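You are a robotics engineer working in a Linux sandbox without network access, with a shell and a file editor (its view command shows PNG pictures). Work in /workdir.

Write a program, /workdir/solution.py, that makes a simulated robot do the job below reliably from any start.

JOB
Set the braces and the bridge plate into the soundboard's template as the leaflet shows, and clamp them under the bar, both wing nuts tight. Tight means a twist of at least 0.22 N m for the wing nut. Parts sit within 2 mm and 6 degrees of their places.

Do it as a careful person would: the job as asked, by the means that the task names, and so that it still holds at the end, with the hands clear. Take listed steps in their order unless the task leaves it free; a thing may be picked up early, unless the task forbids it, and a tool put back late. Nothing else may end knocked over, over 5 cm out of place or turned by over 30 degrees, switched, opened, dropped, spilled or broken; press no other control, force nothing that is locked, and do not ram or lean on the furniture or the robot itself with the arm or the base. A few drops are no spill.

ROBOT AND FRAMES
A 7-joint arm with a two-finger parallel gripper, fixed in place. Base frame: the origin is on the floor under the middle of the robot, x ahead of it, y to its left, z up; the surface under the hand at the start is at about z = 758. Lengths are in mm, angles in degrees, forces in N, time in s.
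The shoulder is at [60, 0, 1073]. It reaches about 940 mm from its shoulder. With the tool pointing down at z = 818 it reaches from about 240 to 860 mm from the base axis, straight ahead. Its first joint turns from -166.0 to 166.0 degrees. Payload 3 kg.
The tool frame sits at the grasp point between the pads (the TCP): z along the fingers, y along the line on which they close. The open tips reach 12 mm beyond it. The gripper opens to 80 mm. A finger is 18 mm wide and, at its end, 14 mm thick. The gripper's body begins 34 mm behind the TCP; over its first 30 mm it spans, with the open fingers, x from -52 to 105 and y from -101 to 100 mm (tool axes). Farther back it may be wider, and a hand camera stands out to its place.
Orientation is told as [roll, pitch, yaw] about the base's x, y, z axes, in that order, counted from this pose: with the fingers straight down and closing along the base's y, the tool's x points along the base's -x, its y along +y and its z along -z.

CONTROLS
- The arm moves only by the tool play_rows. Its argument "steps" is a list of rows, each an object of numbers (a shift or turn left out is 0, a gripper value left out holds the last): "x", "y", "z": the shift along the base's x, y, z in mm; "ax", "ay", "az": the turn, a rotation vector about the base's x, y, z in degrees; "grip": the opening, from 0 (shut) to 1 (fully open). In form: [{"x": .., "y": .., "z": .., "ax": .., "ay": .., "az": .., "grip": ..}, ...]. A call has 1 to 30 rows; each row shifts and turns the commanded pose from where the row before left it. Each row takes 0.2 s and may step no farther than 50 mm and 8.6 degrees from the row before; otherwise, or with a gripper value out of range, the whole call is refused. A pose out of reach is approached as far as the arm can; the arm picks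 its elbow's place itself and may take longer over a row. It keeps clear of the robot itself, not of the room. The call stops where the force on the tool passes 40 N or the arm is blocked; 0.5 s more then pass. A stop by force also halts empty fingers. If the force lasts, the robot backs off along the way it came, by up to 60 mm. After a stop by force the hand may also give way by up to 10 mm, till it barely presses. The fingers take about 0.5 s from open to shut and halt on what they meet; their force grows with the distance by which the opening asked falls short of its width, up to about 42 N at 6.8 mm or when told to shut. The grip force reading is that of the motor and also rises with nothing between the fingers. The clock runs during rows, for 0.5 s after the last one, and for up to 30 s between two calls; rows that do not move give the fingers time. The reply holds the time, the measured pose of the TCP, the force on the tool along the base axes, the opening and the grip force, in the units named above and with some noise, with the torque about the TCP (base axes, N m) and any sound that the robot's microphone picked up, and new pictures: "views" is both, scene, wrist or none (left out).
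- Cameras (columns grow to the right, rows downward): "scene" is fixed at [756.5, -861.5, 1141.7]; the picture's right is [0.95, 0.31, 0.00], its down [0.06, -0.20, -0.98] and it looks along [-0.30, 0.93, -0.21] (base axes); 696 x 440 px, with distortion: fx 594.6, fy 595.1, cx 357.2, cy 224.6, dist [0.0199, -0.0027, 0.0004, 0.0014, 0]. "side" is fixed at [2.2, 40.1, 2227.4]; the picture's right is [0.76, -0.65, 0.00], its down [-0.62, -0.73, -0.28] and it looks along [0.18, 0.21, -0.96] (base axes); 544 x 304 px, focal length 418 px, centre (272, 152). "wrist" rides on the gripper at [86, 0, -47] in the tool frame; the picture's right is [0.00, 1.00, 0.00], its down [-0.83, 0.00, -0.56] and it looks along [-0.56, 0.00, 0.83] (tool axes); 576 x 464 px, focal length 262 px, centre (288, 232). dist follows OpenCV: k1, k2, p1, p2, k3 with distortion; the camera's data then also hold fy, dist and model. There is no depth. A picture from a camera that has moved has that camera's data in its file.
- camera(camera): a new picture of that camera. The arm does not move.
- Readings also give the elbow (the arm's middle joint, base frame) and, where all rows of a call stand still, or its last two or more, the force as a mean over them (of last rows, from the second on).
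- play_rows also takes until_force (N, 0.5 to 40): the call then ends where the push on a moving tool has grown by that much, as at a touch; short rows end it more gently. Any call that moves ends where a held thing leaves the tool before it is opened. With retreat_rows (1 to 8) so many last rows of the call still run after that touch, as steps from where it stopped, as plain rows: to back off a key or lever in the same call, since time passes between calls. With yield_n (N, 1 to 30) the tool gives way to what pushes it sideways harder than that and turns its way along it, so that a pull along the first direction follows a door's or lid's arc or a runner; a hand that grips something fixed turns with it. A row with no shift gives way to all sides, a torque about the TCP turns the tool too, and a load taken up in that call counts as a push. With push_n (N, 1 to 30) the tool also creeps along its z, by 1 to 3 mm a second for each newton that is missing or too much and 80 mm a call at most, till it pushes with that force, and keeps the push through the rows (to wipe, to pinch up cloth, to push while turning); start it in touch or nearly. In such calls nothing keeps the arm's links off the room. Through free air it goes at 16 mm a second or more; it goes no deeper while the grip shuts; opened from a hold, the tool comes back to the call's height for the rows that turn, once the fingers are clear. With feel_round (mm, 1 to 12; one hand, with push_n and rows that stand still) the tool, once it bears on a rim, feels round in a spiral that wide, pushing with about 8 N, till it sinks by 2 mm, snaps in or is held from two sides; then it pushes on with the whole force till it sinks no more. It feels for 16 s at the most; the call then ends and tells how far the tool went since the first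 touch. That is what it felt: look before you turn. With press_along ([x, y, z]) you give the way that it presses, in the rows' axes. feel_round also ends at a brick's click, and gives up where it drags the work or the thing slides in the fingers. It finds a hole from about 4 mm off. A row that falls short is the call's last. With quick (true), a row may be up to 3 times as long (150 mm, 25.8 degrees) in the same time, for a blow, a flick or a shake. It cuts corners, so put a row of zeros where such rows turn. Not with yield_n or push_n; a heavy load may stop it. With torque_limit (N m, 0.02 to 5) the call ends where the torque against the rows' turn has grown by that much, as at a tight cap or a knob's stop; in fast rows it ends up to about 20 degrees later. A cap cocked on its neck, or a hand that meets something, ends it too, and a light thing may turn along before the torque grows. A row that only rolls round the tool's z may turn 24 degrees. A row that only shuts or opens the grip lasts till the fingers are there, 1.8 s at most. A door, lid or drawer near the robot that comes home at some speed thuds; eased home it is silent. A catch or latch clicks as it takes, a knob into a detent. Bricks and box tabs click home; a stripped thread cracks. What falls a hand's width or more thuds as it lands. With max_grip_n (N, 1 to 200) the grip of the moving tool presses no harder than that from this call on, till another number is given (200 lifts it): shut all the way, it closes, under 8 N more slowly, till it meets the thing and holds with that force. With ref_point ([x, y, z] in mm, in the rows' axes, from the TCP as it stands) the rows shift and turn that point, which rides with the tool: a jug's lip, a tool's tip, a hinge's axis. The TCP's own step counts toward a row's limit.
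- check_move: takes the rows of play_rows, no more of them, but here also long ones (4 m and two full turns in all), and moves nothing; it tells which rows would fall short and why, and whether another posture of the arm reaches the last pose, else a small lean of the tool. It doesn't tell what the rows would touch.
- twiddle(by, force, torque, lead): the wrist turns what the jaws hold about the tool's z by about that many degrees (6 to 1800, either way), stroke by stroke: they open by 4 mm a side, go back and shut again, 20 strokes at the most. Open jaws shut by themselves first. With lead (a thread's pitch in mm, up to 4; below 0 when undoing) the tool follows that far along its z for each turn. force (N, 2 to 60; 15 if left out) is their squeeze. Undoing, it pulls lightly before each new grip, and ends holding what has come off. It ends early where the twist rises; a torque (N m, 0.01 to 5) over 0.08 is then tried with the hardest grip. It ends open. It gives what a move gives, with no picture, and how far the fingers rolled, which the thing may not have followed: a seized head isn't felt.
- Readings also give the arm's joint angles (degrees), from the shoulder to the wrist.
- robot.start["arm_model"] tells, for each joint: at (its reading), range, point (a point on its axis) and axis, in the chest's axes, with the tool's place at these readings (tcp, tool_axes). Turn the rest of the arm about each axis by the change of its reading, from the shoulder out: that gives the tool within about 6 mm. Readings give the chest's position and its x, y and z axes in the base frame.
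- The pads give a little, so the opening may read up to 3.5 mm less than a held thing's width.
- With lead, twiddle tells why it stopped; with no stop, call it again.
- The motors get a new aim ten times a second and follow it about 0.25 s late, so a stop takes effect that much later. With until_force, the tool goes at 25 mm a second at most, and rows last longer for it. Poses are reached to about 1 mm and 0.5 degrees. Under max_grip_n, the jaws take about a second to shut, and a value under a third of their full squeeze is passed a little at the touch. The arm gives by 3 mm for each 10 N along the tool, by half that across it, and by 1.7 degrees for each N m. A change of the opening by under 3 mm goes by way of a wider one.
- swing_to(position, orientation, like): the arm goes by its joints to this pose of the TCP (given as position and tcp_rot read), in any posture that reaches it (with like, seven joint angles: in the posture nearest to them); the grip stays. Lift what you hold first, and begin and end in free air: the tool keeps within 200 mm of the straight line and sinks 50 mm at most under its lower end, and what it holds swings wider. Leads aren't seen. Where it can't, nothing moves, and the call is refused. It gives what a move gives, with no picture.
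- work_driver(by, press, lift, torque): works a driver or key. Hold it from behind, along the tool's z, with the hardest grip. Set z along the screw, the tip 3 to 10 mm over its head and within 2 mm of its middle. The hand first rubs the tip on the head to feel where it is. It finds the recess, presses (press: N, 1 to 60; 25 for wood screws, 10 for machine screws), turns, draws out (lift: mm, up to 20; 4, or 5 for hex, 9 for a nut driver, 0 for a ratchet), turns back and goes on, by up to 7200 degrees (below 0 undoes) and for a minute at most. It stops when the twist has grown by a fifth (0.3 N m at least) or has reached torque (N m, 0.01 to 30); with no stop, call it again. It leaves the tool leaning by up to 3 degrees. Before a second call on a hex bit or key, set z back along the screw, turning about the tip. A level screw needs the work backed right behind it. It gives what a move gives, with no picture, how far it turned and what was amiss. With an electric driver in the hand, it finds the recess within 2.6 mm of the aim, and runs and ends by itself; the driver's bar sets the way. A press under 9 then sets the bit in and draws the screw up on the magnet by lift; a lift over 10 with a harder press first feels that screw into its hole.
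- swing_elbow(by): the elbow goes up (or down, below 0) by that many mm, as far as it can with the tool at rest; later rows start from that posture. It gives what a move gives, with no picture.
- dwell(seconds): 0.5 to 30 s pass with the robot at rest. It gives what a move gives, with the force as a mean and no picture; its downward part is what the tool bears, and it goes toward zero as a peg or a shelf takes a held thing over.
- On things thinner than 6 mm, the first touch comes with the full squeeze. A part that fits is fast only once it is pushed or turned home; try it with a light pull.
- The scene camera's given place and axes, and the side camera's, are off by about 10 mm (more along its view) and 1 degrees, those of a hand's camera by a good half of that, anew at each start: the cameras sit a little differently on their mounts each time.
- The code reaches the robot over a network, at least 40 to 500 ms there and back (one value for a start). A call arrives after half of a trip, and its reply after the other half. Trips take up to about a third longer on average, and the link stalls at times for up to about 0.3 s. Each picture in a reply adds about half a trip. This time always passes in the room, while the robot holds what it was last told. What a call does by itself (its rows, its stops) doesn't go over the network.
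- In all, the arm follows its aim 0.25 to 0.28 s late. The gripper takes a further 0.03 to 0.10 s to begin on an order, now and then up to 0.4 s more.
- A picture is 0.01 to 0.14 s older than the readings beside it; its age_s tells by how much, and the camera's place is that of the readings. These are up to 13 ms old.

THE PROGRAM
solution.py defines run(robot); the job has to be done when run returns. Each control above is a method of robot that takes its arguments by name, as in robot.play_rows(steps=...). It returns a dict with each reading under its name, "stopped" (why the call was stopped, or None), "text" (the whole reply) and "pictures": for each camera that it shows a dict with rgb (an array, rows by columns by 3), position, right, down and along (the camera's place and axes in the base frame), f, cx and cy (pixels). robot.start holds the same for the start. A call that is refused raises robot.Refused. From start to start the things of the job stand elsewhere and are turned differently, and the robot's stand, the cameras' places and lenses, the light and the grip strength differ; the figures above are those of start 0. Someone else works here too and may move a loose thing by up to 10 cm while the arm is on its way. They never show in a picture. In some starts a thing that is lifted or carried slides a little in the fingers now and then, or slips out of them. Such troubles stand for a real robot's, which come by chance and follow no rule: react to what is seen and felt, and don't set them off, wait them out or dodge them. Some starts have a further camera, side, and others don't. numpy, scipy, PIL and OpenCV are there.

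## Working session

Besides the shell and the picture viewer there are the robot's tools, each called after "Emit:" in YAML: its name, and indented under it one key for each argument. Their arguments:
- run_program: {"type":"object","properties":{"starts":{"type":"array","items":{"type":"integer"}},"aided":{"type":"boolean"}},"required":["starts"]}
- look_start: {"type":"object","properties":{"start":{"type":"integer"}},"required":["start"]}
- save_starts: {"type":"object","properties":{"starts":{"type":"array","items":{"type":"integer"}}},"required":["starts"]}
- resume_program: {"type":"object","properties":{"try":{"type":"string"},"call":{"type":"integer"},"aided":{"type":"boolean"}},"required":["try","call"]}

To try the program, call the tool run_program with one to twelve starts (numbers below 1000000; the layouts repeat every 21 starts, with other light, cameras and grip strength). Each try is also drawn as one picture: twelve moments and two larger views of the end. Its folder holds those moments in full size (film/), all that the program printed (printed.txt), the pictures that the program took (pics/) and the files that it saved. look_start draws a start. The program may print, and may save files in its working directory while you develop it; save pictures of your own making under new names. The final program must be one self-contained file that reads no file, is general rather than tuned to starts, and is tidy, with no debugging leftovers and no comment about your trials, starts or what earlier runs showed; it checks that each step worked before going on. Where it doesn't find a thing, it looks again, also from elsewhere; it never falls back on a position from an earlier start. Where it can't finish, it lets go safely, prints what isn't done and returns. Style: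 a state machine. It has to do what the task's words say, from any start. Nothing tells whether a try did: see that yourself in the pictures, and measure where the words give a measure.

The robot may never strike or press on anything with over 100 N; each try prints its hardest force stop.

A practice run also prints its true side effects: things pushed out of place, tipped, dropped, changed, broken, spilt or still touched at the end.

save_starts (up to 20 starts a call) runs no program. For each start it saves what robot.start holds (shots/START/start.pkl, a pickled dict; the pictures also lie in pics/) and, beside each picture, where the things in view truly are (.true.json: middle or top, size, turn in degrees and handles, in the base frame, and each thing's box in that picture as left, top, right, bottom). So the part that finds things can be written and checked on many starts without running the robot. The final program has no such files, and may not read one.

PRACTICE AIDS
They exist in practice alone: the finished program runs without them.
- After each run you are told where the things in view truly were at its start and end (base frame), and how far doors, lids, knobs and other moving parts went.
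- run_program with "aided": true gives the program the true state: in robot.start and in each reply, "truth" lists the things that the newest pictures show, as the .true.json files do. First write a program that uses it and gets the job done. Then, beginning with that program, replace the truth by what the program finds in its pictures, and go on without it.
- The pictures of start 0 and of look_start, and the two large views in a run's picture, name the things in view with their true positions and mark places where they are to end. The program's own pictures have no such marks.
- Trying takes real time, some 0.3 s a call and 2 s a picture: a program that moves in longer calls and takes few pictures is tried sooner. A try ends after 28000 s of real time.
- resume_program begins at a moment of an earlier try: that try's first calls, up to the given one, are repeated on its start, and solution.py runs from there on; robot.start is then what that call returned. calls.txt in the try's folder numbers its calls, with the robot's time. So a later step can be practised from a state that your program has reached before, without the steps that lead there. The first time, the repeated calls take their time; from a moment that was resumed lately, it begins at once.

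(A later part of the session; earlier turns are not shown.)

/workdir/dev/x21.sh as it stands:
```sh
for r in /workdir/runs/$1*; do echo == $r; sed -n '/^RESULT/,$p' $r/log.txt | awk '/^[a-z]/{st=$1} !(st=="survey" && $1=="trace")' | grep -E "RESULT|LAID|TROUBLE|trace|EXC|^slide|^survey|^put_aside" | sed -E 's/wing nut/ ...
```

Emit:
run_program:
  starts: [343,345,346,350,351,354,355,356]

```text
start 343: the program ran to its end; ended at 2112 s after 888 calls; force stops 0; side effects: none; picture: runs/067_start343/film.png
truly, at the start (base frame, mm): red-marked cross brace middle [293.0, 635.0, 748.0], turned -121.0 degrees; blue-marked cross brace middle [276.0, 766.0, 748.0], turned 64.0 degrees; wide shoulder brace middle [89.0, 657.0, 748.0], turned -51.0 degrees; long tone bar middle [189.0, 836.0, 748.0], turned 23.0 degrees; short tone bar middle [435.0, 207.0, 748.0], turned 138.0 degrees; finger brace middle [780.0, 38.0, 746.0], turned 125.0 degrees; finger brace middle [648.0, 17.0, 746.0], turned -135.0 degrees; finger brace middle [715.0, 206.0, 746.0], turned 7.0 degrees; finger brace middle [621.0, 92.0, 746.0], turned 74.0 degrees; flat neck graft middle [739.0, 135.0, 744.0], turned 42.0 degrees; bridge plate middle [775.0, 283.0, 756.0], turned 52.0 degrees; clamp bar middle [382.0, 325.0, 749.0], turned -45.0 degrees; wing nut middle [823.0, 309.0, 750.0], turned -35.0 degrees; wing nut middle [672.0, 275.0, 750.0], turned 68.0 degrees
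truly, at the end (base frame, mm): red-marked cross brace middle [481.0, 443.0, 768.0], turned 0.0 degrees; blue-marked cross brace middle [512.0, 473.0, 768.0], turned -90.0 degrees; wide shoulder brace middle [587.0, 367.0, 768.0], turned -135.0 degrees; long tone bar middle [434.0, 529.0, 768.0], turned -120.0 degrees; short tone bar middle [397.0, 538.0, 768.0], turned 63.0 degrees; finger brace middle [542.0, 543.0, 767.0], turned -180.0 degrees; finger brace middle [542.0, 504.0, 767.0], turned -180.0 degrees; finger brace middle [451.0, 412.0, 767.0], turned 90.0 degrees; finger brace middle [412.0, 412.0, 767.0], turned 90.0 degrees; flat neck graft middle [607.0, 348.0, 765.0], turned 45.0 degrees; bridge plate middle [464.0, 490.0, 763.0], turned -45.0 degrees; clamp bar middle [498.0, 455.0, 785.0], turned -45.0 degrees; wing nut middle [356.0, 599.0, 804.0], turned 132.0 degrees; wing nut middle [757.0, 283.0, 759.0], turned -42.0 degrees; leaflet middle [721.0, 652.0, 873.0], turned -53.0 degrees
choose: the hand has no room at the wing nut
choose: the hand has no room at the wing nut
carry: the part has left the hand
The wing nut is not found.
The wing nut is not found.
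The wing nut is not found.
The wing nut is not found.
Not done: wing nut

start 345: the program ran to its end; ended at 986 s after 452 calls; force stops 0; side effects: none; picture: runs/067_start345/film.png
truly, at the start (base frame, mm): red-marked cross brace middle [183.0, 468.0, 748.0], turned -130.0 degrees; blue-marked cross brace middle [145.0, 488.0, 748.0], turned 47.0 degrees; wide shoulder brace middle [167.0, 582.0, 748.0], turned 46.0 degrees; long tone bar middle [36.0, 514.0, 748.0], turned 38.0 degrees; short tone bar middle [621.0, 82.0, 748.0], turned 54.0 degrees; finger brace middle [525.0, 62.0, 746.0], turned -178.0 degrees; finger brace middle [708.0, 324.0, 746.0], turned 6.0 degrees; finger brace middle [625.0, 175.0, 746.0], turned 26.0 degrees; finger brace middle [579.0, -84.0, 746.0], turned 137.0 degrees; flat neck graft middle [732.0, 14.0, 744.0], turned -131.0 degrees; bridge plate middle [752.0, 161.0, 756.0], turned 55.0 degrees; clamp bar middle [325.0, 158.0, 749.0], turned -42.0 degrees; wing nut middle [784.0, -49.0, 750.0], turned 158.0 degrees; wing nut middle [621.0, -132.0, 750.0], turned -61.0 degrees; tone knob middle [732.0, -202.0, 749.0], turned -45.0 degrees; tailpiece cap nut middle [785.0, -156.0, 746.0], turned -45.0 degrees
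truly, at the end (base frame, mm): red-marked cross brace middle [411.0, 302.0, 768.0], turned 0.0 degrees; blue-marked cross brace middle [440.0, 332.0, 768.0], turned -90.0 degrees; wide shoulder brace middle [517.0, 226.0, 768.0], turned -135.0 degrees; long tone bar middle [363.0, 388.0, 768.0], turned 60.0 degrees; short tone bar middle [326.0, 397.0, 768.0], turned 63.0 degrees; finger brace middle [472.0, 362.0, 767.0], turned 180.0 degrees; finger brace middle [341.0, 270.0, 767.0], turned 90.0 degrees; finger brace middle [381.0, 271.0, 767.0], turned 91.0 degrees; finger brace middle [471.0, 402.0, 767.0], turned 180.0 degrees; flat neck graft middle [536.0, 206.0, 765.0], turned -135.0 degrees; bridge plate middle [394.0, 348.0, 763.0], turned -45.0 degrees; clamp bar middle [428.0, 316.0, 785.0], turned -45.0 degrees; wing nut middle [784.0, -49.0, 750.0], turned 158.0 degrees; wing nut middle [228.0, 216.0, 748.0], turned -177.0 degrees
take: the finger brace is not where it was
search: the arm was stopped (row 4 (row 4: the arm would meet the robot's body; short by 28.0 mm and 0.0 degrees))
recover: the arm was stopped (row 1 (row 1: the arm would meet the robot's body; short by 10.0 mm and 0.0 degrees))
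recover: the arm was stopped (row 1 (row 1: the arm would meet the robot's body; short by 12.0 mm and 0.0 degrees))
recover: the arm was stopped (row 1 (row 1: the arm would meet the robot's body; short by 12.0 mm and 0.0 degrees))
recover: the arm was stopped (row 1 (row 1: the arm would meet the robot's body; short by 12.0 mm and 0.0 degrees))
recover: the arm was stopped (row 1 (row 1: the arm would meet the robot's body; short by 12.0 mm and 0.0 degrees))
recover: the arm was stopped (row 1 (row 1: the arm would meet the robot's body; short by 11.0 mm and 0.0 degrees))
recover: the arm was stopped (row 1 (row 1: the arm would meet the robot's body; short by 11.0 mm and 0.0 degrees))
recover: the arm was stopped (row 1 (row 1: the arm would meet the robot's body; short by 11.0 mm and 0.0 degrees))
recover: the arm was stopped (row 1 (row 1: the arm would meet the robot's body; short by 12.0 mm and 0.0 degrees))
recover: the arm was stopped (row 1 (row 1: the arm would meet the robot's body; short by 12.0 mm and 0.0 degrees))
Not done: wing nut, wing nut

start 346: the program ran to its end; ended at 1890 s after 814 calls; force stops 1, the hardest at 40 N; side effects: none; picture: runs/067_start346/film.png
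truly, at the start (base frame, mm): red-marked cross brace middle [219.0, 539.0, 748.0], turned 42.0 degrees; blue-marked cross brace middle [115.0, 646.0, 748.0], turned 42.0 degrees; wide shoulder brace middle [217.0, 650.0, 748.0], turned 68.0 degrees; long tone bar middle [63.0, 720.0, 748.0], turned 176.0 degrees; short tone bar middle [853.0, 304.0, 748.0], turned 159.0 degrees; finger brace middle [530.0, 113.0, 746.0], turned -26.0 degrees; finger brace middle [818.0, 250.0, 746.0], turned 124.0 degrees; finger brace middle [631.0, 69.0, 746.0], turned 46.0 degrees; finger brace middle [683.0, 134.0, 746.0], turned 2.0 degrees; flat neck graft middle [729.0, -34.0, 744.0], turned 158.0 degrees; bridge plate middle [692.0, 208.0, 756.0], turned 52.0 degrees; clamp bar middle [319.0, 235.0, 749.0], turned -44.0 degrees; wing nut middle [570.0, 63.0, 750.0], turned -43.0 degrees; wing nut middle [619.0, 167.0, 750.0], turned 41.0 degrees
truly, at the end (base frame, mm): red-marked cross brace middle [411.0, 373.0, 768.0], turned 0.0 degrees; blue-marked cross brace middle [441.0, 403.0, 768.0], turned -90.0 degrees; wide shoulder brace middle [517.0, 297.0, 768.0], turned 45.0 degrees; long tone bar middle [363.0, 460.0, 768.0], turned 60.0 degrees; short tone bar middle [326.0, 467.0, 768.0], turned 63.0 degrees; finger brace middle [471.0, 472.0, 767.0], turned 0.0 degrees; finger brace middle [381.0, 341.0, 767.0], turned 90.0 degrees; finger brace middle [341.0, 341.0, 767.0], turned 91.0 degrees; finger brace middle [472.0, 433.0, 767.0], turned 0.0 degrees; flat neck graft middle [536.0, 277.0, 765.0], turned -135.0 degrees; bridge plate middle [394.0, 420.0, 763.0], turned -45.0 degrees; clamp bar middle [428.0, 386.0, 785.0], turned -45.0 degrees; wing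 nut middle [285.0, 528.0, 804.0], turned -59.0 degrees; wing nut middle [296.0, 473.0, 774.0], turned 138.0 degrees; leaflet middle [626.0, 572.0, 873.0], turned -44.0 degrees
carry: the part has left the hand
carry: the arm was stopped (row 22 (row 22: the arm would meet the robot's body; short by 12.0 mm and 4.0 degrees))
carry: the arm was stopped (row 24 (row 24: the arm would meet the robot's body; short by 11.0 mm and 3.0 degrees))
carry: the part has left the hand
carry: the part has left the hand
choose: the hand has no room at the wing nut
choose: the hand has no room at the wing nut
choose: the hand has no room at the wing nut
choose: the hand has no room at the wing nut
choose: the hand has no room at the wing nut
choose: the hand has no room at the wing nut
choose: the hand has no room at the wing nut
choose: the hand has no room at the wing nut
choose: the hand has no room at the wing nut
Not done: wing nut

start 350: the program ran to its end; ended at 1214 s after 633 calls; force stops 0; side effects: none; picture: runs/067_start350/film.png
truly, at the start (base frame, mm): red-marked cross brace middle [219.0, 713.0, 748.0], turned 48.0 degrees; blue-marked cross brace middle [195.0, 733.0, 748.0], turned 46.0 degrees; wide shoulder brace middle [46.0, 768.0, 748.0], turned 14.0 degrees; long tone bar middle [270.0, 714.0, 748.0], turned 42.0 degrees; short tone bar middle [472.0, 200.0, 748.0], turned -53.0 degrees; finger brace middle [557.0, 283.0, 746.0], turned -150.0 degrees; finger brace middle [678.0, 108.0, 746.0], turned 130.0 degrees; finger brace middle [804.0, 255.0, 746.0], turned 112.0 degrees; finger brace middle [597.0, 284.0, 746.0], turned 43.0 degrees; flat neck graft middle [766.0, 386.0, 744.0], turned 112.0 degrees; bridge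 plate middle [693.0, 298.0, 756.0], turned 17.0 degrees; clamp bar middle [250.0, 429.0, 749.0], turned -47.0 degrees; wing nut middle [645.0, 387.0, 750.0], turned 14.0 degrees; wing nut middle [763.0, 170.0, 750.0], turned 91.0 degrees
truly, at the end (base frame, mm): red-marked cross brace middle [411.0, 514.0, 768.0], turned 0.0 degrees; blue-marked cross brace middle [441.0, 544.0, 768.0], turned -90.0 degrees; wide shoulder brace middle [517.0, 437.0, 768.0], turned -135.0 degrees; long tone bar middle [363.0, 601.0, 768.0], turned 60.0 degrees; short tone bar middle [326.0, 609.0, 768.0], turned -117.0 degrees; finger brace middle [471.0, 574.0, 767.0], turned -180.0 degrees; finger brace middle [472.0, 614.0, 767.0], turned -180.0 degrees; finger brace middle [381.0, 483.0, 767.0], turned 90.0 degrees; finger brace middle [341.0, 483.0, 767.0], turned 90.0 degrees; flat neck graft middle [536.0, 419.0, 765.0], turned 45.0 degrees; bridge plate middle [394.0, 562.0, 763.0], turned -45.0 degrees; clamp bar middle [427.0, 527.0, 785.0], turned -45.0 degrees; wing nut middle [251.0, 685.0, 750.0], turned 27.0 degrees; wing nut middle [285.0, 670.0, 804.0], turned 142.0 degrees
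choose: the hand has no room at the wing nut
The wing nut is not found.
choose: the hand has no room at the wing nut
choose: the hand has no room at the wing nut
The wing nut is not found.
Not done: wing nut

start 351: the program ran to its end; ended at 1752 s after 764 calls; force stops 0; side effects: none; picture: runs/067_start351/film.png
truly, at the start (base frame, mm): red-marked cross brace middle [176.0, 727.0, 748.0], turned -117.0 degrees; blue-marked cross brace middle [-88.0, 776.0, 748.0], turned -129.0 degrees; wide shoulder brace middle [-23.0, 624.0, 748.0], turned 147.0 degrees; long tone bar middle [81.0, 833.0, 748.0], turned -156.0 degrees; short tone bar middle [504.0, 221.0, 748.0], turned 152.0 degrees; finger brace middle [525.0, 87.0, 746.0], turned 103.0 degrees; finger brace middle [603.0, 405.0, 746.0], turned 140.0 degrees; finger brace middle [352.0, 169.0, 746.0], turned 61.0 degrees; finger brace middle [551.0, 134.0, 746.0], turned -65.0 degrees; flat neck graft middle [440.0, 128.0, 744.0], turned -47.0 degrees; bridge plate middle [601.0, 291.0, 756.0], turned 61.0 degrees; clamp bar middle [219.0, 221.0, 749.0], turned 134.0 degrees; wing nut middle [646.0, 184.0, 750.0], turned -142.0 degrees; wing nut middle [638.0, 66.0, 750.0], turned 103.0 degrees; tone knob middle [590.0, -60.0, 749.0], turned -45.0 degrees; tailpiece cap nut middle [643.0, -14.0, 746.0], turned -45.0 degrees
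truly, at the end (base frame, mm): red-marked cross brace middle [269.0, 443.0, 768.0], turned 0.0 degrees; blue-marked cross brace middle [299.0, 474.0, 768.0], turned -90.0 degrees; wide shoulder brace middle [375.0, 367.0, 768.0], turned 45.0 degrees; long tone bar middle [221.0, 530.0, 768.0], turned 60.0 degrees; short tone bar middle [185.0, 537.0, 768.0], turned -117.0 degrees; finger brace middle [199.0, 412.0, 767.0], turned 90.0 degrees; finger brace middle [239.0, 412.0, 767.0], turned 90.0 degrees; finger brace middle [330.0, 503.0, 767.0], turned 180.0 degrees; finger brace middle [330.0, 543.0, 767.0], turned 0.0 degrees; flat neck graft middle [394.0, 348.0, 765.0], turned -135.0 degrees; bridge plate middle [252.0, 490.0, 763.0], turned -45.0 degrees; clamp bar middle [286.0, 456.0, 785.0], turned 135.0 degrees; wing nut middle [113.0, 623.0, 750.0], turned 38.0 degrees; wing nut middle [127.0, 393.0, 752.0], turned 45.0 degrees; leaflet middle [498.0, 654.0, 873.0], turned -43.0 degrees
slide_clear: the wing nut is not where it was
slide_clear: the wing nut is not where it was
slide_clear: the wing nut is not where it was
slide_clear: the wing nut is not where it was
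slide_clear: the wing nut is not where it was
slide_clear: the wing nut is not where it was
slide_clear: the wing nut is not where it was
slide_clear: the wing nut is not where it was
slide_clear: the wing nut is not where it was
slide_clear: the wing nut is not where it was
slide_clear: the wing nut is not where it was
Not done: wing nut, wing nut

start 354: the program ran to its end; ended at 1516 s after 682 calls; force stops 0; side effects: none; picture: runs/067_start354/film.png
truly, at the start (base frame, mm): red-marked cross brace middle [574.0, 378.0, 748.0], turned 4.0 degrees; blue-marked cross brace middle [561.0, 432.0, 748.0], turned 5.0 degrees; wide shoulder brace middle [553.0, 521.0, 748.0], turned -148.0 degrees; long tone bar middle [544.0, 622.0, 748.0], turned -179.0 degrees; short tone bar middle [494.0, -198.0, 748.0], turned 8.0 degrees; finger brace middle [383.0, -162.0, 746.0], turned -90.0 degrees; finger brace middle [405.0, -238.0, 746.0], turned 160.0 degrees; finger brace middle [388.0, -58.0, 746.0], turned 83.0 degrees; finger brace middle [591.0, -233.0, 746.0], turned 85.0 degrees; flat neck graft middle [561.0, -333.0, 744.0], turned 165.0 degrees; bridge plate middle [675.0, -214.0, 756.0], turned 9.0 degrees; clamp bar middle [391.0, 263.0, 749.0], turned 90.0 degrees; wing nut middle [796.0, -113.0, 750.0], turned 60.0 degrees; wing nut middle [376.0, 12.0, 750.0], turned -2.0 degrees; tone knob middle [425.0, -460.0, 749.0], turned -90.0 degrees; tailpiece cap nut middle [495.0, -465.0, 746.0], turned -90.0 degrees
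truly, at the end (base frame, mm): red-marked cross brace middle [554.0, 123.0, 768.0], turned -45.0 degrees; blue-marked cross brace middle [596.0, 123.0, 768.0], turned -135.0 degrees; wide shoulder brace middle [575.0, -6.0, 768.0], turned 180.0 degrees; long tone bar middle [581.0, 218.0, 768.0], turned 15.0 degrees; short tone bar middle [561.0, 249.0, 768.0], turned 18.0 degrees; finger brace middle [511.0, 123.0, 767.0], turned 45.0 degrees; finger brace middle [482.0, 150.0, 767.0], turned -135.0 degrees; finger brace middle [667.0, 151.0, 767.0], turned 135.0 degrees; finger brace middle [639.0, 122.0, 767.0], turned 135.0 degrees; flat neck graft middle [575.0, -33.0, 765.0], turned -180.0 degrees; bridge plate middle [574.0, 168.0, 763.0], turned -90.0 degrees; clamp bar middle [575.0, 121.0, 785.0], turned 90.0 degrees; wing nut middle [403.0, 253.0, 750.0], turned -72.0 degrees; wing nut middle [575.0, 322.0, 804.0], turned -91.0 degrees; leaflet middle [876.0, 158.0, 873.0], turned -89.0 degrees
The wing nut is not found.
The wing nut is not found.
The wing nut is not found.
Not done: wing nut

start 355: the program ran to its end; ended at 1570 s after 759 calls; force stops 0; side effects: none; picture: runs/067_start355/film.png
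truly, at the start (base frame, mm): red-marked cross brace middle [239.0, 629.0, 748.0], turned -135.0 degrees; blue-marked cross brace middle [274.0, 707.0, 748.0], turned 42.0 degrees; wide shoulder brace middle [147.0, 789.0, 748.0], turned 12.0 degrees; long tone bar middle [68.0, 657.0, 748.0], turned -47.0 degrees; short tone bar middle [600.0, 181.0, 748.0], turned 34.0 degrees; finger brace middle [596.0, 105.0, 746.0], turned -18.0 degrees; finger brace middle [645.0, 83.0, 746.0], turned -97.0 degrees; finger brace middle [855.0, 284.0, 746.0], turned -57.0 degrees; finger brace middle [653.0, -57.0, 746.0], turned 2.0 degrees; flat neck graft middle [711.0, 8.0, 744.0], turned -68.0 degrees; bridge plate middle [713.0, 229.0, 756.0], turned 51.0 degrees; clamp bar middle [260.0, 345.0, 749.0], turned -51.0 degrees; wing nut middle [818.0, 150.0, 750.0], turned -109.0 degrees; wing nut middle [497.0, 138.0, 750.0], turned 179.0 degrees
truly, at the end (base frame, mm): red-marked cross brace middle [446.0, 408.0, 768.0], turned 0.0 degrees; blue-marked cross brace middle [476.0, 438.0, 768.0], turned -90.0 degrees; wide shoulder brace middle [552.0, 332.0, 768.0], turned -135.0 degrees; long tone bar middle [398.0, 494.0, 768.0], turned -120.0 degrees; short tone bar middle [361.0, 503.0, 768.0], turned 63.0 degrees; finger brace middle [376.0, 377.0, 767.0], turned 91.0 degrees; finger brace middle [507.0, 508.0, 767.0], turned 0.0 degrees; finger brace middle [416.0, 377.0, 767.0], turned 90.0 degrees; finger brace middle [507.0, 468.0, 767.0], turned 0.0 degrees; flat neck graft middle [571.0, 312.0, 765.0], turned -135.0 degrees; bridge plate middle [429.0, 455.0, 763.0], turned -45.0 degrees; clamp bar middle [463.0, 421.0, 785.0], turned -45.0 degrees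; wing nut middle [684.0, 244.0, 750.0], turned 151.0 degrees; wing nut middle [320.0, 564.0, 804.0], turned -38.0 degrees
carry: the part has left the hand
choose: the hand has no room at the wing nut
The wing nut is not found.
choose: the hand has no room at the wing nut
choose: the hand has no room at the wing nut
The wing nut is not found.
Not done: wing nut

start 356: the program ran to its end; ended at 2173 s after 1033 calls; force stops 0; side effects: none; picture: runs/067_start356/film.png
truly, at the start (base frame, mm): red-marked cross brace middle [-8.0, 817.0, 748.0], turned 52.0 degrees; blue-marked cross brace middle [188.0, 750.0, 748.0], turned 46.0 degrees; wide shoulder brace middle [43.0, 737.0, 748.0], turned -118.0 degrees; long tone bar middle [166.0, 690.0, 748.0], turned -133.0 degrees; short tone bar middle [692.0, 428.0, 748.0], turned 152.0 degrees; finger brace middle [569.0, 281.0, 746.0], turned -165.0 degrees; finger brace middle [752.0, 324.0, 746.0], turned -152.0 degrees; finger brace middle [616.0, 279.0, 746.0], turned -144.0 degrees; finger brace middle [746.0, 245.0, 746.0], turned -5.0 degrees; flat neck graft middle [637.0, 195.0, 744.0], turned -31.0 degrees; bridge plate middle [641.0, 349.0, 756.0], turned 51.0 degrees; clamp bar middle [274.0, 398.0, 749.0], turned 141.0 degrees; wing nut middle [501.0, 319.0, 750.0], turned 23.0 degrees; wing nut middle [514.0, 205.0, 750.0], turned -129.0 degrees
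truly, at the end (base frame, mm): red-marked cross brace middle [375.0, 549.0, 768.0], turned 0.0 degrees; blue-marked cross brace middle [406.0, 579.0, 768.0], turned -90.0 degrees; wide shoulder brace middle [481.0, 473.0, 768.0], turned 45.0 degrees; long tone bar middle [328.0, 635.0, 768.0], turned 60.0 degrees; short tone bar middle [290.0, 645.0, 768.0], turned -117.0 degrees; finger brace middle [436.0, 649.0, 767.0], turned 180.0 degrees; finger brace middle [346.0, 518.0, 767.0], turned -90.0 degrees; finger brace middle [436.0, 609.0, 767.0], turned -180.0 degrees; finger brace middle [305.0, 519.0, 767.0], turned 90.0 degrees; flat neck graft middle [501.0, 454.0, 765.0], turned 45.0 degrees; bridge plate middle [359.0, 597.0, 763.0], turned -45.0 degrees; clamp bar middle [393.0, 562.0, 785.0], turned 135.0 degrees; wing nut middle [224.0, 687.0, 766.0], turned -104.0 degrees; wing nut middle [250.0, 705.0, 804.0], turned 176.0 degrees; leaflet middle [643.0, 687.0, 873.0], turned -47.0 degrees
carry: the part has left the hand
take: the part has left the hand
take: the part has left the hand
take: the part has left the hand
take: the part has left the hand
put_aside: the part has left the hand
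carry: the part has left the hand
carry: the part has left the hand
choose: the hand has no room at the wing nut
choose: the hand has no room at the wing nut
choose: the hand has no room at the wing nut
choose: the hand has no room at the wing nut
choose: the hand has no room at the wing nut
choose: the hand has no room at the wing nut
choose: the hand has no room at the wing nut
choose: the hand has no room at the wing nut
choose: the hand has no room at the wing nut
choose: the hand has no room at the wing nut
choose: the hand has no room at the wing nut
Not done: wing nut
```

```bash
cd /workdir; dev/x21.sh 067 520
```

```text
== /workdir/runs/067_start343
RESULT 2 1 setbacks 0 rounds 1
LAID [225. 17.]| trace -> [171 23 23] [ 3 -0 125] SIDE+ 0 |survey 75| trace -> [119 194 14] [ -5 21 -135] 0 | TROUBLE the hand has no room at the | trace -> [119 194 14] [ -5 22 -135] 0 | TROUBLE the hand has no room at the |survey 92| trace -> [122 192 21] [ -3 -13 170] 0 |slide_clear 106| trace -> [299 127 0] [0 0 9] 0 |slide_clear 110| trace -> [303 97 0 ] [ 0 0 12] 0 |RESULT 2 2 setbacks 2 rounds 5
LAID [-147. -166.]| trace -> [-110 -158 -0] [ 3 1 -19] SIDE- 0 |slide_clear 118| trace -> [-113 -173 -0] [ -0 -3 -22] SIDE+ 0 |slide_clear 122| trace -> [-113 -177 0] [ 0 -2 -22] SIDE+ 0 |put_aside 127| trace -> [-206 -91 18] [ -0 -1 119 ] 0 |RESULT 2 3 setbacks 0 rounds 4
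LAID [-181. -130.]| trace -> [-178 -212 -1] [ 1 4 -127] SIDE+ 0 |survey 134| trace -> [-178 -212 -0] [ -1 -0 -116] SIDE+ 0 | EXC carry/travel the part has left the hand at [-181 -211 68] gap 25 t 1431 stopped in row 7: the held thing left the tool; the commanded pose is now the measured one| TROUBLE the part has left the hand| trace -> [-150 -240 -0] [ 2 -0 -56] 0 |survey 152| trace -> [ -69 -194 0] [-0 0 -1] ON WINGS 0 |put_aside 167| trace -> [-320 -41 0] [ 1 -0 -90] ON WINGS 0 |put_aside 171| trace -> [-202 -89 

== /workdir/runs/067_start345
RESULT 2 1 setbacks 0 rounds 1
LAID [ -61. -146.]| trace -> [ -73 -206 -2] [ 5 -3 -60] ON WINGS 0 |survey 79| TROUBLE the arm was stopped (row 4 (row 4: the arm would meet the robot's body; short by 28 mm and 0 degrees))| TROUBLE the arm was stopped (row 1 (row 1: the arm would meet the robot's body; short by 10 mm and 0 degrees))| TROUBLE the arm was stopped (row 1 (row 1: the arm would meet the robot's body; short by 12 mm and 0 degrees))| TROUBLE the arm was stopped (row 1 (row 1: the arm would meet the robot's body; short by 12 mm and 0 degr

== /workdir/runs/067_start346
RESULT 2 1 setbacks 0 rounds 1
LAID [233. -74.]| trace -> [ 270 -112 -0] [ 0 0 58] 0 |RESULT 2 2 setbacks 0 rounds 1
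LAID [ 81. -156.]| trace -> [ 82 -183 -0] [ -2 -0 -59] SIDE+ 0 | TROUBLE the arm was stopped (row 22 (row 22: the arm would meet the robot's body; short by 12 mm and 4 degrees))| trace -> [ 84. -184 -0] [ -2 -1 -59] SIDE+ 0 | TROUBLE the arm was stopped (row 24 (row 24: the arm would meet the robot's body; short by 11 mm and 3 degrees))| trace -> [-321 -39 0] [-0 -1 -2] SIDE+ 0 |put_aside 78| trace -> [-201 -92 18] [ 0 0 -69 ] 0 |RESULT 2 3 setbacks 2 rounds 4
LAID [ 83. -163.]| trace -> [ 46 -204 -0] [-0 0 30] 0 |RESULT 2 4 setbacks 0 rounds 1|RESULT 1 1 setbacks 0 rounds 1
LAID [227. -38.]| trace -> [162 -24 29] [ 0 0 -129] ON WINGS 0 |survey 90| trace -> [335 -44 -0] [ -2 -0 -89] SIDE+ 0 | EXC carry/travel the part has left the hand at [336 -49 27] gap 19 t 1345 stopped in row 1: the held thing left the tool; the commanded pose is now the measured one| TROUBLE the part has left the hand| trace -> [331 -41 -0] [ 2 0 -112] SIDE- 0 | EXC carry/travel the part has left the hand at [-165 -62 104] gap 25 t 1388 stopped in row 11: the held thing left the tool; the commanded pose is now the

== /workdir/runs/067_start350
RESULT 2 1 setbacks 0 rounds 1
LAID [ -95. -138.]| trace -> [-102 -174 0 ] [ -0 1 -51] 0 |RESULT 2 2 setbacks 0 rounds 1
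LAID [ 97. -135.]| trace -> [ 93 -139 18] [ 0 -0 -87] 0 |RESULT 2 3 setbacks 0 rounds 1
LAID [ -17. -132.]| trace -> [ -16 -129 18] [ -0 2 -95] 0 |RESULT 2 4 setbacks 0 rounds 1|RESULT 1 1 setbacks 0 rounds 1
LAID [-222. -10.]| trace -> [-236 -14 0] [-3 0 72 ] 0 |survey 88| TROUBLE the hand has no room at the | trace -> [-237 -13 -0] [ 0 2 -109] 0 |survey 102| TROUBLE the hand has no room at the |survey 113| TROUBLE the hand has no room at the | trace -> [-237 -13 -0 ] [-2 2 84] 0 |

== /workdir/runs/067_start351
RESULT 2 1 setbacks 0 rounds 1
LAID [ -72. -134.]| trace -> [ -72 -152 -1] [ -7 8 175] SIDE- 0 |survey 83| trace -> [-90 143 20] [ 1 -1 1] 0 |RESULT 2 2 setbacks 0 rounds 1
LAID [ 43. -148.]| trace -> [ 42 -166 0 ] [ -0 0 -45] 0 |RESULT 2 3 setbacks 0 rounds 1
LAID [-239. -4.]| trace -> [-240 -4 -0] [-0 -0 83] 0 |survey 105| trace -> [-130 207 47] [-2 16 -2] 0 |slide_clear 119| TROUBLE the is not where it was| trace -> [-240 -4 0] [ 0 -0 83 ] 0 |slide_clear 123| TROUBLE the is not where it was|survey 124| trace -> [-114 210 39] [ -0 -1 -175] 0 |slide_clear 138| TROUBLE the is not where it was| trace -> [-240 -4 0] [-0 0 83] 0 |slide_clear 142| TROUBLE the is not where it was|survey 143| trace -> [-114 210 47] [ 1 3 179] 0 |slide_clear 157| TROUBLE the is not where it was

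== /workdir/runs/067_start354
RESULT 2 1 setbacks 0 rounds 1
LAID [ 46. -165.]| trace -> [ 48 -178 0] [ 1 -1 -91] SIDE- 0 |put_aside 66| trace -> [-205 -89 18] [ 0 -0 75] 0 |RESULT 2 2 setbacks 0 rounds 2
LAID [-106. -141.]| trace -> [-107 -202 0] [ 1 0 -47] 0 |survey 73|RESULT 2 3 setbacks 0 rounds 1
LAID [-221. -34.]| trace -> [-274 -21 0] [-0 -0 12] 0 |RESULT 2 4 setbacks 0 rounds 1|RESULT 1 1 setbacks 0 rounds 1
LAID [ -92. -161.]| trace -> [-138 -172 -2] [ 1 0 15] 0 |survey 93| trace -> [159 22 53 ] [ -2 25 129 ] SIDE- 0 |survey 107| trace -> [588 89 3] [-7 2 11] ON WINGS 0 |survey 121| trace -> [-133 -173 -1] [-4 -0 19] 0 |

== /workdir/runs/067_start355
RESULT 2 1 setbacks 0 rounds 1
LAID [-228. 50.]| trace -> [-227 7 15 ] [ 3 -0 62] 0 |survey 77| trace -> [-373 -10 -0] [ -0 0 -113 ] SIDE- 0 |put_aside 92| trace -> [-200 -89 17 ] [ 0 -0 72] 0 |RESULT 2 2 setbacks 0 rounds 2
LAID [-246. -11.]| trace -> [-315 -9 -0] [ -0 -0 149] ON WINGS 0 |put_aside 100| trace -> [-319 -40 0] [ -0 -0 -89] ON WINGS 0 |put_aside 104| trace -> [-201 -89 17] [ 0 1 -86] 0 |RESULT 2 3 setbacks 0 rounds 3
LAID [-243. 50.]| trace -> [-252 52 -0] [ 0 -0 86] 0 |RESULT 2 4 setbacks 0 rounds 1|RESULT 1 1 setbacks 0 rounds 1
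LAID [249. -31.]| trace -> [215 -14 54 ] [ 1 -2 -125] 0 |survey 116| TROUBLE the hand has no room at the | trace -> [215 -15 54] [ 5 -5 -120] 0 |survey 130| TROUBLE the hand has no room at the |survey 141| TROUBLE the hand has no room at the | trace -> [199 -16 54] [ 1 -0 -63 ] SIDE- 0 |

== /workdir/runs/067_start356
RESULT 2 1 setbacks 0 rounds 1
LAID [ 65. -138.]| trace -> [ 68 -165 0] [ 0 -0 -83] 0 |RESULT 2 2 setbacks 0 rounds 1
LAID [-249. 26.]| trace -> [-295 30 -0] [ -2 0 -108] SIDE+ 0 | EXC take/rise the part has left the hand at [-299 21. 26] gap 24 t 746 stopped in row 1: the held thing left the tool; the commanded pose is now the measured one| TROUBLE the part has left the hand| trace -> [-303 32 -0 ] [ -1 -0 -126] SIDE+ 0 |slide_clear 77| trace -> [-291 17 -0] [ -0 -0 -127] SIDE+ 0 | EXC take/rise the part has left the hand at [-294 11 26 ] gap 25 t 817 stopped in row 1: the held thing left the tool; the commanded pose is now the m
LAID [-233. -82.]| trace -> [-241 -82 1] [ -5 12 178] 0 |RESULT 2 4 setbacks 0 rounds 1|slide_clear 114| trace -> [ 260 -103 0 ] [ 0 -0 67] 0 |RESULT 1 1 setbacks 0 rounds 2
LAID [ 176. -165.]| trace -> [ 197 -166 -0 ] [ 0 -1 160] ON WINGS 0 |slide_clear 122| trace -> [ 199 -171 -0] [ 0 -0 153] SIDE- 0 |slide_clear 126| trace -> [ 195 -176 -0] [ 0 -0 154] SIDE- 0 |slide_clear 130| trace -> [ 191 -181 -0] [ 1 -0 155] SIDE- 0 | EXC carry/travel the part has left the hand at [ 202 -123 44] gap 25 t 1404 stopped in row 18: the held thing left the tool; the commanded pose is now the measured one| TROUBLE the part has left the hand| trace -> [ 188 -118 17] [ 1 -0 126] SIDE- 0 | EXC carry/tra
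LAID [-216. -55.]| trace -> [-207 -31 17] [ 1 -2 -148] SIDE- 0 | TROUBLE the hand has no room at the | trace -> [-207 -31 17] [ 3 -0 -148] SIDE- 0 | TROUBLE the hand has no room at the |survey 167| trace -> [-207 -31 17] [ 1 -1 -147] SIDE- 0 | TROUBLE the hand has no room at the | trace -> [-206 -31 18] [ -1 -0 -149] SIDE- 0 | TROUBLE the hand has no room at the |survey 184| trace -> [-207 -31 17] [ 1 0 -148] SIDE- 0 | TROUBLE the hand has no room at the | trace -> [-207 -31 17] [ -0 -1 -148] SIDE- 0 | TROUBLE the 
```

```bash
cd /workdir; grep -h -B1 "body" runs/067_start345/joints.txt | head -5 | cut -c1-230; grep -h -B1 "body" runs/067_start346/joints.txt | cut -c1-230; grep -l "robot's body" runs/*/log.txt runs/*/printed.txt; cat dev/src/20_view.py | sed -n 1,95p
```

```text
947.6 search [55.7, -2.3, -0.1, 172.8, -0.7, 9.3, -37.2] [97.0, 56.3, 1388.5] [231.1, 250.9, 820.6] 93.4
952.2 search [0.4, -29.6, 87.2, 173.8, 77.0, 30.2, -81.1] [-94.8, 82.4, 1353.0] [182.5, 225.5, 822.1] 93.4 row 4 (row 4: the arm would meet the robot's body; short by 28.0 mm and 0.0 degrees)
953.3 recover [0.2, -29.6, 87.2, 173.8, 76.7, 30.2, -81.0] [-93.0, 82.9, 1349.6] [182.6, 225.5, 822.0] 93.4
954.3 recover [0.5, -31.7, 87.4, 173.7, 77.7, 32.3, -81.4] [-104.4, 81.2, 1346.3] [182.5, 225.4, 823.2] 93.4 row 1 (row 1: the arm would meet the robot's body; short by 10.0 mm and 0.0 degrees)
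955.4 recover [0.5, -31.7, 87.4, 173.7, 77.7, 32.3, -81.3] [-104.4, 81.2, 1346.3] [182.5, 225.4, 823.2] 93.4
807.9 take [42.1, 16.7, -5.4, 153.1, 116.6, 18.8, -154.5] [189.7, 108.5, 1353.7] [355.2, 192.6, 767.6] 76.5
814.2 carry [142.6, 53.0, -64.1, 144.7, 40.4, 27.5, -65.3] [-113.0, 221.6, 1234.3] [306.1, 360.5, 809.1] 106.3 row 22 (row 22: the arm would meet the robot's body; short by 12.0 mm and 4.0 degrees)
--
867.7 take [63.8, 18.6, -25.3, 153.8, 115.4, 23.4, -149.2] [165.7, 137.6, 1351.2] [355.9, 192.9, 766.2] 76.6
873.9 carry [142.6, 54.3, -63.8, 140.6, 28.4, 32.9, -58.1] [-113.7, 226.8, 1228.6] [297.3, 378.6, 808.2] 108.9 row 24 (row 24: the arm would meet the robot's body; short by 11.0 mm and 3.0 degrees)
runs/056_start252/log.txt
runs/067_start345/log.txt
runs/067_start346/log.txt
runs/067_start345/printed.txt
runs/067_start346/printed.txt
# ---------------------------------------------------------------------------- pictures

class View:
    """A picture of the hand camera, with the camera's pose.

    The robot works that pose out from a stated mount, which differs from the true one.
    """

    def __init__(self, shot, gap, stated_mount, board, mount):
        self.rgb = np.ascontiguousarray(shot['rgb'])
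        self.focal = np.array([shot['f'], shot.get('fy', shot['f'])], float)
        self.centre = np.array([shot['cx'], shot['cy']], float) - 0.5
        self.lens = np.c_[np.r_[np.diag(self.focal), [[0, 0]]], np.r_[self.centre, 1]]
        if np.any(shot.get('dist', 0)):
            self.rgb = cv2.undistort(self.rgb, self.lens, np.array(shot['dist'], float))
        reported = np.eye(4)
        axes = np.c_[shot['right'], shot['down'], shot['along']]
        reported[:3, :3] = Rotation.from_matrix(axes).as_matrix()
        reported[:3, 3] = shot['position']
        self.tool_in_base = reported @ inv(stated_mount)
        self.gap, self.stated_mount = gap, stated_mount
        self.locate(board, mount)

    def locate(self, board, mount):
        self.tool = inv(board) @ self.tool_in_base
        self.camera = self.tool @ mount
        self.eye = self.camera[:3, 3]
        for name in ('open_area', 'fixture', 'tint', 'bare'):
            self.__dict__.pop(name, None)

    def project(self, points):
        local = (np.asarray(points, float) - self.eye) @ self.camera[:3, :3]
        return local[..., :2] / np.maximum(local[..., 2:], 1e-3) * self.focal + self.centre

    def ground(self, pixel, z):
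        """The point at height z that a pixel shows."""
        ray = self.camera[:3, :3] @ np.r_[(pixel - self.centre) / self.focal, 1]
        return self.eye + ray * (z - self.eye[2]) / min(ray[2], -1e-3)

    def silhouette(self, point_sets, grow=0):
        """The mask of the convex hulls of some sets of points."""
        mask = np.zeros(self.rgb.shape[:2], np.uint8)
        for points in point_sets:
            depth = (points - self.eye) @ self.camera[:3, 2]
            if depth.max() < 10:
                continue
            near, far = points[depth < 10], points[depth >= 10]
            cuts = [a + (b - a) * (10 - da) / (db - da) for a, da in zip(near, depth[depth < 10])
                    for b, db in zip(far, depth[depth >= 10])]
            pixels = self.project(np.array([*far, *cuts]))
            hull = cv2.convexHull(np.round(pixels * 8).astype(np.int32))
            cv2.fillConvexPoly(mask, hull, 1, shift=3)
        return grown(mask, grow)

    @cached_property
    def open_area(self):
        """The pixels that the hand itself does not cover."""
        blocks = finger_blocks(self.gap) + [lattice((-32, 32), (-100, 100), (-60, -34), 200)]
        area = ~self.silhouette([apply(self.tool, block) for block in blocks], 3)
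        area[:3] = area[-3:] = area[:, :3] = area[:, -3:] = False
        return area

    @cached_property
    def lab(self):
        return cv2.cvtColor(self.rgb.astype(np.float32) / 255, cv2.COLOR_RGB2Lab)

    @cached_property
    def log_rgb(self):
        return np.log(cv2.GaussianBlur(self.rgb.astype(np.float32), (0, 0), 0.6) + 12)

    @cached_property
    def fixture(self):
        """The pixels of the work board and its studs."""
        return self.silhouette([solid.corners for solid in FIXTURE], 2)

    @cached_property
    def tint(self):
        """How much redder, and how much bluer, each pixel is than the green bench."""
        chroma = self.log_rgb[..., [0, 2]] - self.log_rgb[..., [1]]
        bench = self.silhouette([lattice((-540, 540), (-220, 260), (0, 0), 2000)])
        samples = chroma[bench & self.open_area & ~self.fixture]
        if len(samples) < 500:
            return np.ones_like(chroma)
        tone = np.median(samples[samples[:, 0] <= np.median(samples[:, 0])], axis=0)
        return chroma - np.median(samples[norm(samples - tone, axis=1) < 0.08], axis=0)

    @cached_property
    def bare(self):
        """The pixels that show the bare bench."""
        green = (np.abs(self.tint[..., 0]) < 0.075) & (np.abs(self.tint[..., 1]) < 0.1)
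        green &= self.log_rgb[..., 0] < np.log(250 + 12)    # overexposed wood has the bench's tint
        light = self.log_rgb[..., 1]
        usual = (cv2.blur(light * green, (15, 15)) /
                 np.maximum(cv2.blur(green.astype(np.float32), (15, 15)), 1e-3))
        return green & (np.abs(light - usual) < 0.2)
```

```bash
cd /workdir; sed -n 1,240p dev/src/30_fit.py
```

```text
# ---------------------------------------------------------------------------- fitting parts

def outline(thing, eye):
    """Points on a thing's silhouette and on the rim of its upper faces, in its own frame.

    Each comes with its tangent, an inward vector and whether it lies on that rim.
    """
    eye = apply(inv(thing.pose), eye)
    samples = []
    for solid in thing.kind.solids:
        facing = np.array([(eye - face[0]) @ n > 0 for face, n in zip(solid.faces, solid.normals)])
        upper = facing & (solid.normals @ thing.pose[2, :3] > 0.7) & (not thing.kind.tilt)
        for first, second, left, right in solid.edges:
            rim = upper[left] != upper[right]
            if rim or facing[left] != facing[right]:
                a, b = solid.corners[[first, second]]
                count = int(max(np.sqrt(norm(b - a)), norm(b - a) / 12))
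                face = left if (upper if rim else facing)[left] else right
                inward = solid.faces[face].mean(0) - (a + b) / 2
                samples += [(a + (b - a) * (k + 1) / (count + 1), (b - a) / norm(b - a), inward, rim)
                            for k in range(count)]
    return [np.array(column) for column in zip(*samples)]


def four_sides(kind, points, tangents):
    """Masks that sort the points of an outline into the two ends and the two flanks."""
    end = np.abs(points[:, 0]) > (6 if kind.colour == 'steel' else kind.length / 2 - 1)
    if kind is PLATE:
        end |= np.abs(tangents[:, 1]) > 0.5
    return [end & (points[:, 0] > 0), end & (points[:, 0] < 0),
            ~end & (points[:, 1] > 0), ~end & (points[:, 1] <= 0)]


Match = namedtuple('Match', 'points tangents rim normals pixels strength')


def match_outline(thing, view, reach):
    """Looks for a thing's outline in a view."""
    points, tangents, inward, rim = outline(thing, view.eye)
    turn = thing.pose[:3, :3].T
    places = apply(thing.pose, points)
    pixels, normals = image_normals(view, places, tangents @ turn, inward @ turn)
    in_slot = np.all(np.abs(places - (0, 0, SLOT_FLOOR)) < (170, 120, 2.5), axis=1)
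    seen = sample(view.open_area, pixels) & ~in_slot
    if len(thing.kind.solids) > 1:
        seen &= rim | ~sample(view.silhouette(thing.corners), pixels - 2 * normals)
    return Match(points[seen], tangents[seen], rim[seen], normals[seen],
                 *find_edges(view, pixels[seen], normals[seen], reach))


def fit(thing, views, slack, reaches=(3, 2, 1.5)):
    """Moves a thing onto its edges in some views, and tells how well they bear it out (0 to 1).

    The slack is the likely error of its shift and turn, along its own axes.
    """
    def misfit(x):
        place = thing.pose @ motion(x * slack)
        return np.concatenate([
            np.sum((view.project(apply(place, match.points)) - match.pixels) * match.normals, axis=1)
            for view, match in zip(views, matches)])

    x = np.zeros(6)
    for reach in reaches:
        moved = Thing(thing.kind, thing.pose @ motion(x * slack))
        matches = [match_outline(moved, view, reach) for view in views]
        points, tangents, rim, _, _, strength = map(np.concatenate, zip(*matches))
        weight = (strength > 4) * np.where(rim, 1, 0.5)
        if np.count_nonzero(weight) < 6:
            return thing, 0.0
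        x = least_squares(lambda x: np.r_[misfit(x) * weight, 0.3 * x], x,
                          loss='cauchy', f_scale=0.5, max_nfev=12).x
    borne = (weight > 0) & (np.abs(misfit(x)) < 0.9)
    shares = [max((borne[group].sum() + 0.5) / (group.sum() + 1)
                  for group in (side, side & rim, side & ~rim) if group.sum() >= side.sum() / 3)
              for side in four_sides(thing.kind, points, tangents)]
    return Thing(thing.kind, thing.pose @ motion(x * slack)), float(np.prod(shares) ** 0.5)


def near_views(views, point):
    """The views that show a point best."""
    on_board = point[2] >= BOARD_TOP
    showing = [view for view in views
               if view.shows(point[None], view.open_area & (on_board | ~view.fixture))[0]]
    return sorted(showing, key=lambda view: norm((view.eye - point) * (1.5, 1.5, 1)))[:3]


def views_of(thing, views):
    """The views that show a thing's two ends best."""
    ends = apply(thing.pose, [(side * 0.4 * thing.kind.length, 0, 0) for side in (-1, 1)])
    return list(dict.fromkeys(view for end in ends for view in near_views(views, end)))


def tint_at(views, points):
    """The median tint of some points."""
    values = [sample(view.tint, view.project(points))[view.shows(points)] for view in views]
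    values = np.concatenate([np.zeros((0, 2)), *values])
    return np.median(values, axis=0) if len(values) else np.full(2, np.nan)


def core(thing):
    """Points well inside a thing, solid by solid."""
    return [np.concatenate([corners.mean(0) + share * (corners - corners.mean(0))
                            for share in (0.3, 0.6)]) for corners in thing.corners]


def filling(thing, views):
    """The share of a thing's emptiest solid that is seen to cover the bench."""
    shares = []
    for points in core(thing):
        seen = sum(view.shows(points).sum() for view in views)
        covered = sum(view.shows(points, view.open_area & ~view.bare).sum() for view in views)
        shares.append(covered / max(seen, 1))
    return min(shares)


def has_colour(thing, views):
    red, blue = tint_at(views, core(thing)[0])
    ranges = {'spruce': (-0.05, 0.42, -0.32, 0.3), 'brown': (0.22, 0.62, -0.3, 0.05),
              'red': (0.42, 1.5, -0.3, 0.2)}[thing.kind.colour]
    return ranges[0] < red < ranges[1] and ranges[2] < blue < ranges[3]


def has_mark(thing, views):
    """Whether a cross brace shows its mark at the right end."""
    red, blue = tint_at(views, core(thing)[1])
    return red > 0.5 if thing.kind.mark == 'red' else blue > 0.25


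# ---------------------------------------------------------------------------- the bench

MAP_ORIGIN, MAP_SHAPE = np.array([-720.0, -340.0]), (760, 1440)
ON_FLAT = (4, 4, 0, 0, 0, 4)
WING_YAWS = range(0, 180, 6)


def on_map(view, image, z):
    """Lays an image onto the map, whose cells are 1 mm wide, at a height."""
    homography = view.lens @ (inv(view.camera) @ pose(*MAP_ORIGIN, z))[:3, [0, 1, 3]]
    blend = cv2.INTER_NEAREST if image.dtype == np.uint8 else cv2.INTER_LINEAR
    return cv2.warpPerspective(image, homography, MAP_SHAPE[::-1], flags=cv2.WARP_INVERSE_MAP | blend)


def carve(views, z):
    """Maps of where the views show room, and where matter, at a height."""
    free, filled = np.zeros((2, *MAP_SHAPE), bool)
    for view in views:
        labels = np.where(view.bare, 1, 2 * ~view.fixture) * view.open_area
        cells = on_map(view, labels.astype(np.uint8), z)
        free |= cells == 1
        filled |= cells == 2
    return free, filled & ~free


def footprint(point_sets, grow=0):
    """The map of the convex hulls of some sets of points."""
    mask = np.zeros(MAP_SHAPE, np.uint8)
    for points in point_sets:
        hull = cv2.convexHull(np.round((points[:, :2] - MAP_ORIGIN) * 8).astype(np.int32))
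        cv2.fillConvexPoly(mask, hull, 1, shift=3)
    return grown(mask, grow)


def find_leaflet(free):
    """The leaflet stands behind the board, where a straight edge of its width hides the bench."""
    border = np.array([(x, 0) for x in np.linspace(-200, 200, 21)] +
                      [(x, y) for x in (-210, 210) for y in (8, 16, 24, 32)], float)
    inward = np.where(border[:, 1:] == 0, (0, 1), -np.sign(border) * (1, 0))
    room = cv2.GaussianBlur(free.astype(np.float32), (0, 0), 2)
    places = lattice((-200, 200), (140, 330), (0, 0), 2)[:, None, :2] - MAP_ORIGIN
    best = []
    for yaw in range(-25, 26):
        turn = pose(yaw=yaw)[:2, :2].T
        inner, outer = (sample(room, places + (border + side * inward) @ turn) for side in (3, -3))
        score = np.mean(outer - inner, axis=1)
        best.append((score.max(), yaw, *(places[score.argmax(), 0] + MAP_ORIGIN)))
    score, yaw, x, y = max(best)
    if score < 0.3:
        raise Trouble('the leaflet is not seen')
    return pose(x, y, 0, yaw)


def blob_directions(blob):
    """The directions of a blob's long straight borders."""
    contour = max(cv2.findContours(blob, cv2.RETR_EXTERNAL, cv2.CHAIN_APPROX_NONE)[0], key=len)
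    box = cv2.boxPoints(cv2.minAreaRect(contour))
    corners = cv2.approxPolyDP(contour, 2.5, True)[:, 0]
    sides = sorted(np.roll(corners, -1, 0) - corners, key=norm, reverse=True)
    directions = [bearing(max(box[1] - box[0], box[2] - box[1], key=norm))]
    for side in sides:
        if norm(side) > 25 and all(abs(wrap(2 * (bearing(side) - d))) > 8 for d in directions):
            directions.append(bearing(side))
    return directions[:4]


def guesses(kind, blob, free, origin):
    """Poses in which a kind of part would fill a blob of the map."""
    merit = np.float32(np.where(blob, 1, -2.0 * free))
    centre = np.array(blob.shape[::-1]) / 2
    length, width = (REST.length, PLATE.width) if kind is PLATE else (kind.length, kind.width)
    places = []
    for yaw in blob_directions(blob):
        turn = cv2.getRotationMatrix2D(tuple(centre), yaw, 1)
        level = cv2.warpAffine(merit, turn, blob.shape[::-1])
        means = cv2.blur(cv2.GaussianBlur(level, (0, 0), 2.5), (length | 1, width | 1),
                         borderType=cv2.BORDER_CONSTANT)
        _, best, _, peak = cv2.minMaxLoc(means)
        if best > 0.0:
            x, y = origin + cv2.invertAffineTransform(turn) @ (*peak, 1)
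            flips = (0, 180) if kind.mark or kind is PLATE else (0,)
            heights = (REST.height, 0) if kind is PLATE else (0,)
            places += [pose(x, y, z, yaw + flip) for flip in flips for z in heights]
    return places


def find_nuts(views, region):
    """A wing nut's flanks mirror the bench, so it is found by the bright ring round its hole."""
    ring = np.zeros((13, 13), np.uint8)
    ring[tuple(np.round(circle(6, 6) + 6).astype(int).T)] = 1
    total, weight = np.zeros((2, *MAP_SHAPE), np.float32)
    rows, columns = np.ogrid[:MAP_SHAPE[0], :MAP_SHAPE[1]]
    for view in views:
        x, y = view.eye[:2] - MAP_ORIGIN
        steep = (view.eye[2] ** 2 / (view.eye[2] ** 2 + (columns - x) ** 2 + (rows - y) ** 2)) ** 2
        light = cv2.blur(on_map(view, view.log_rgb[..., 0], HUB_HEIGHT), (2, 2))
        seen = on_map(view, grown(view.open_area, -8).astype(np.uint8), HUB_HEIGHT) * steep
        total += seen * np.clip(cv2.erode(light, ring) - light, 0, 0.6)
        weight += seen
    merit = cv2.GaussianBlur(total / (weight + 0.2), (0, 0), 1) * grown(region, -7)
    peaks = np.argwhere((merit > 0.06) & (merit == cv2.dilate(merit, np.ones((15, 15)))))
    found = []
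    for row, column in sorted(peaks, key=lambda peak: -merit[tuple(peak)])[:25]:
        place = pose(*(MAP_ORIGIN + (column, row)))
        near = near_views(views, raised(place, HUB_HEIGHT)[:3, 3])
        if near:
            nut = Thing(NUT, place @ pose(yaw=WING_YAWS[wing_contrasts(place, near).argmax()]))
            found.append(fit(nut, near, (2, 2, 0, 0, 0, 4), (2, 1.5)))
    return [(nut, min(1.5 * support, 1)) for nut, support in found if support > 0.35]


def wing_contrasts(place, views):
```

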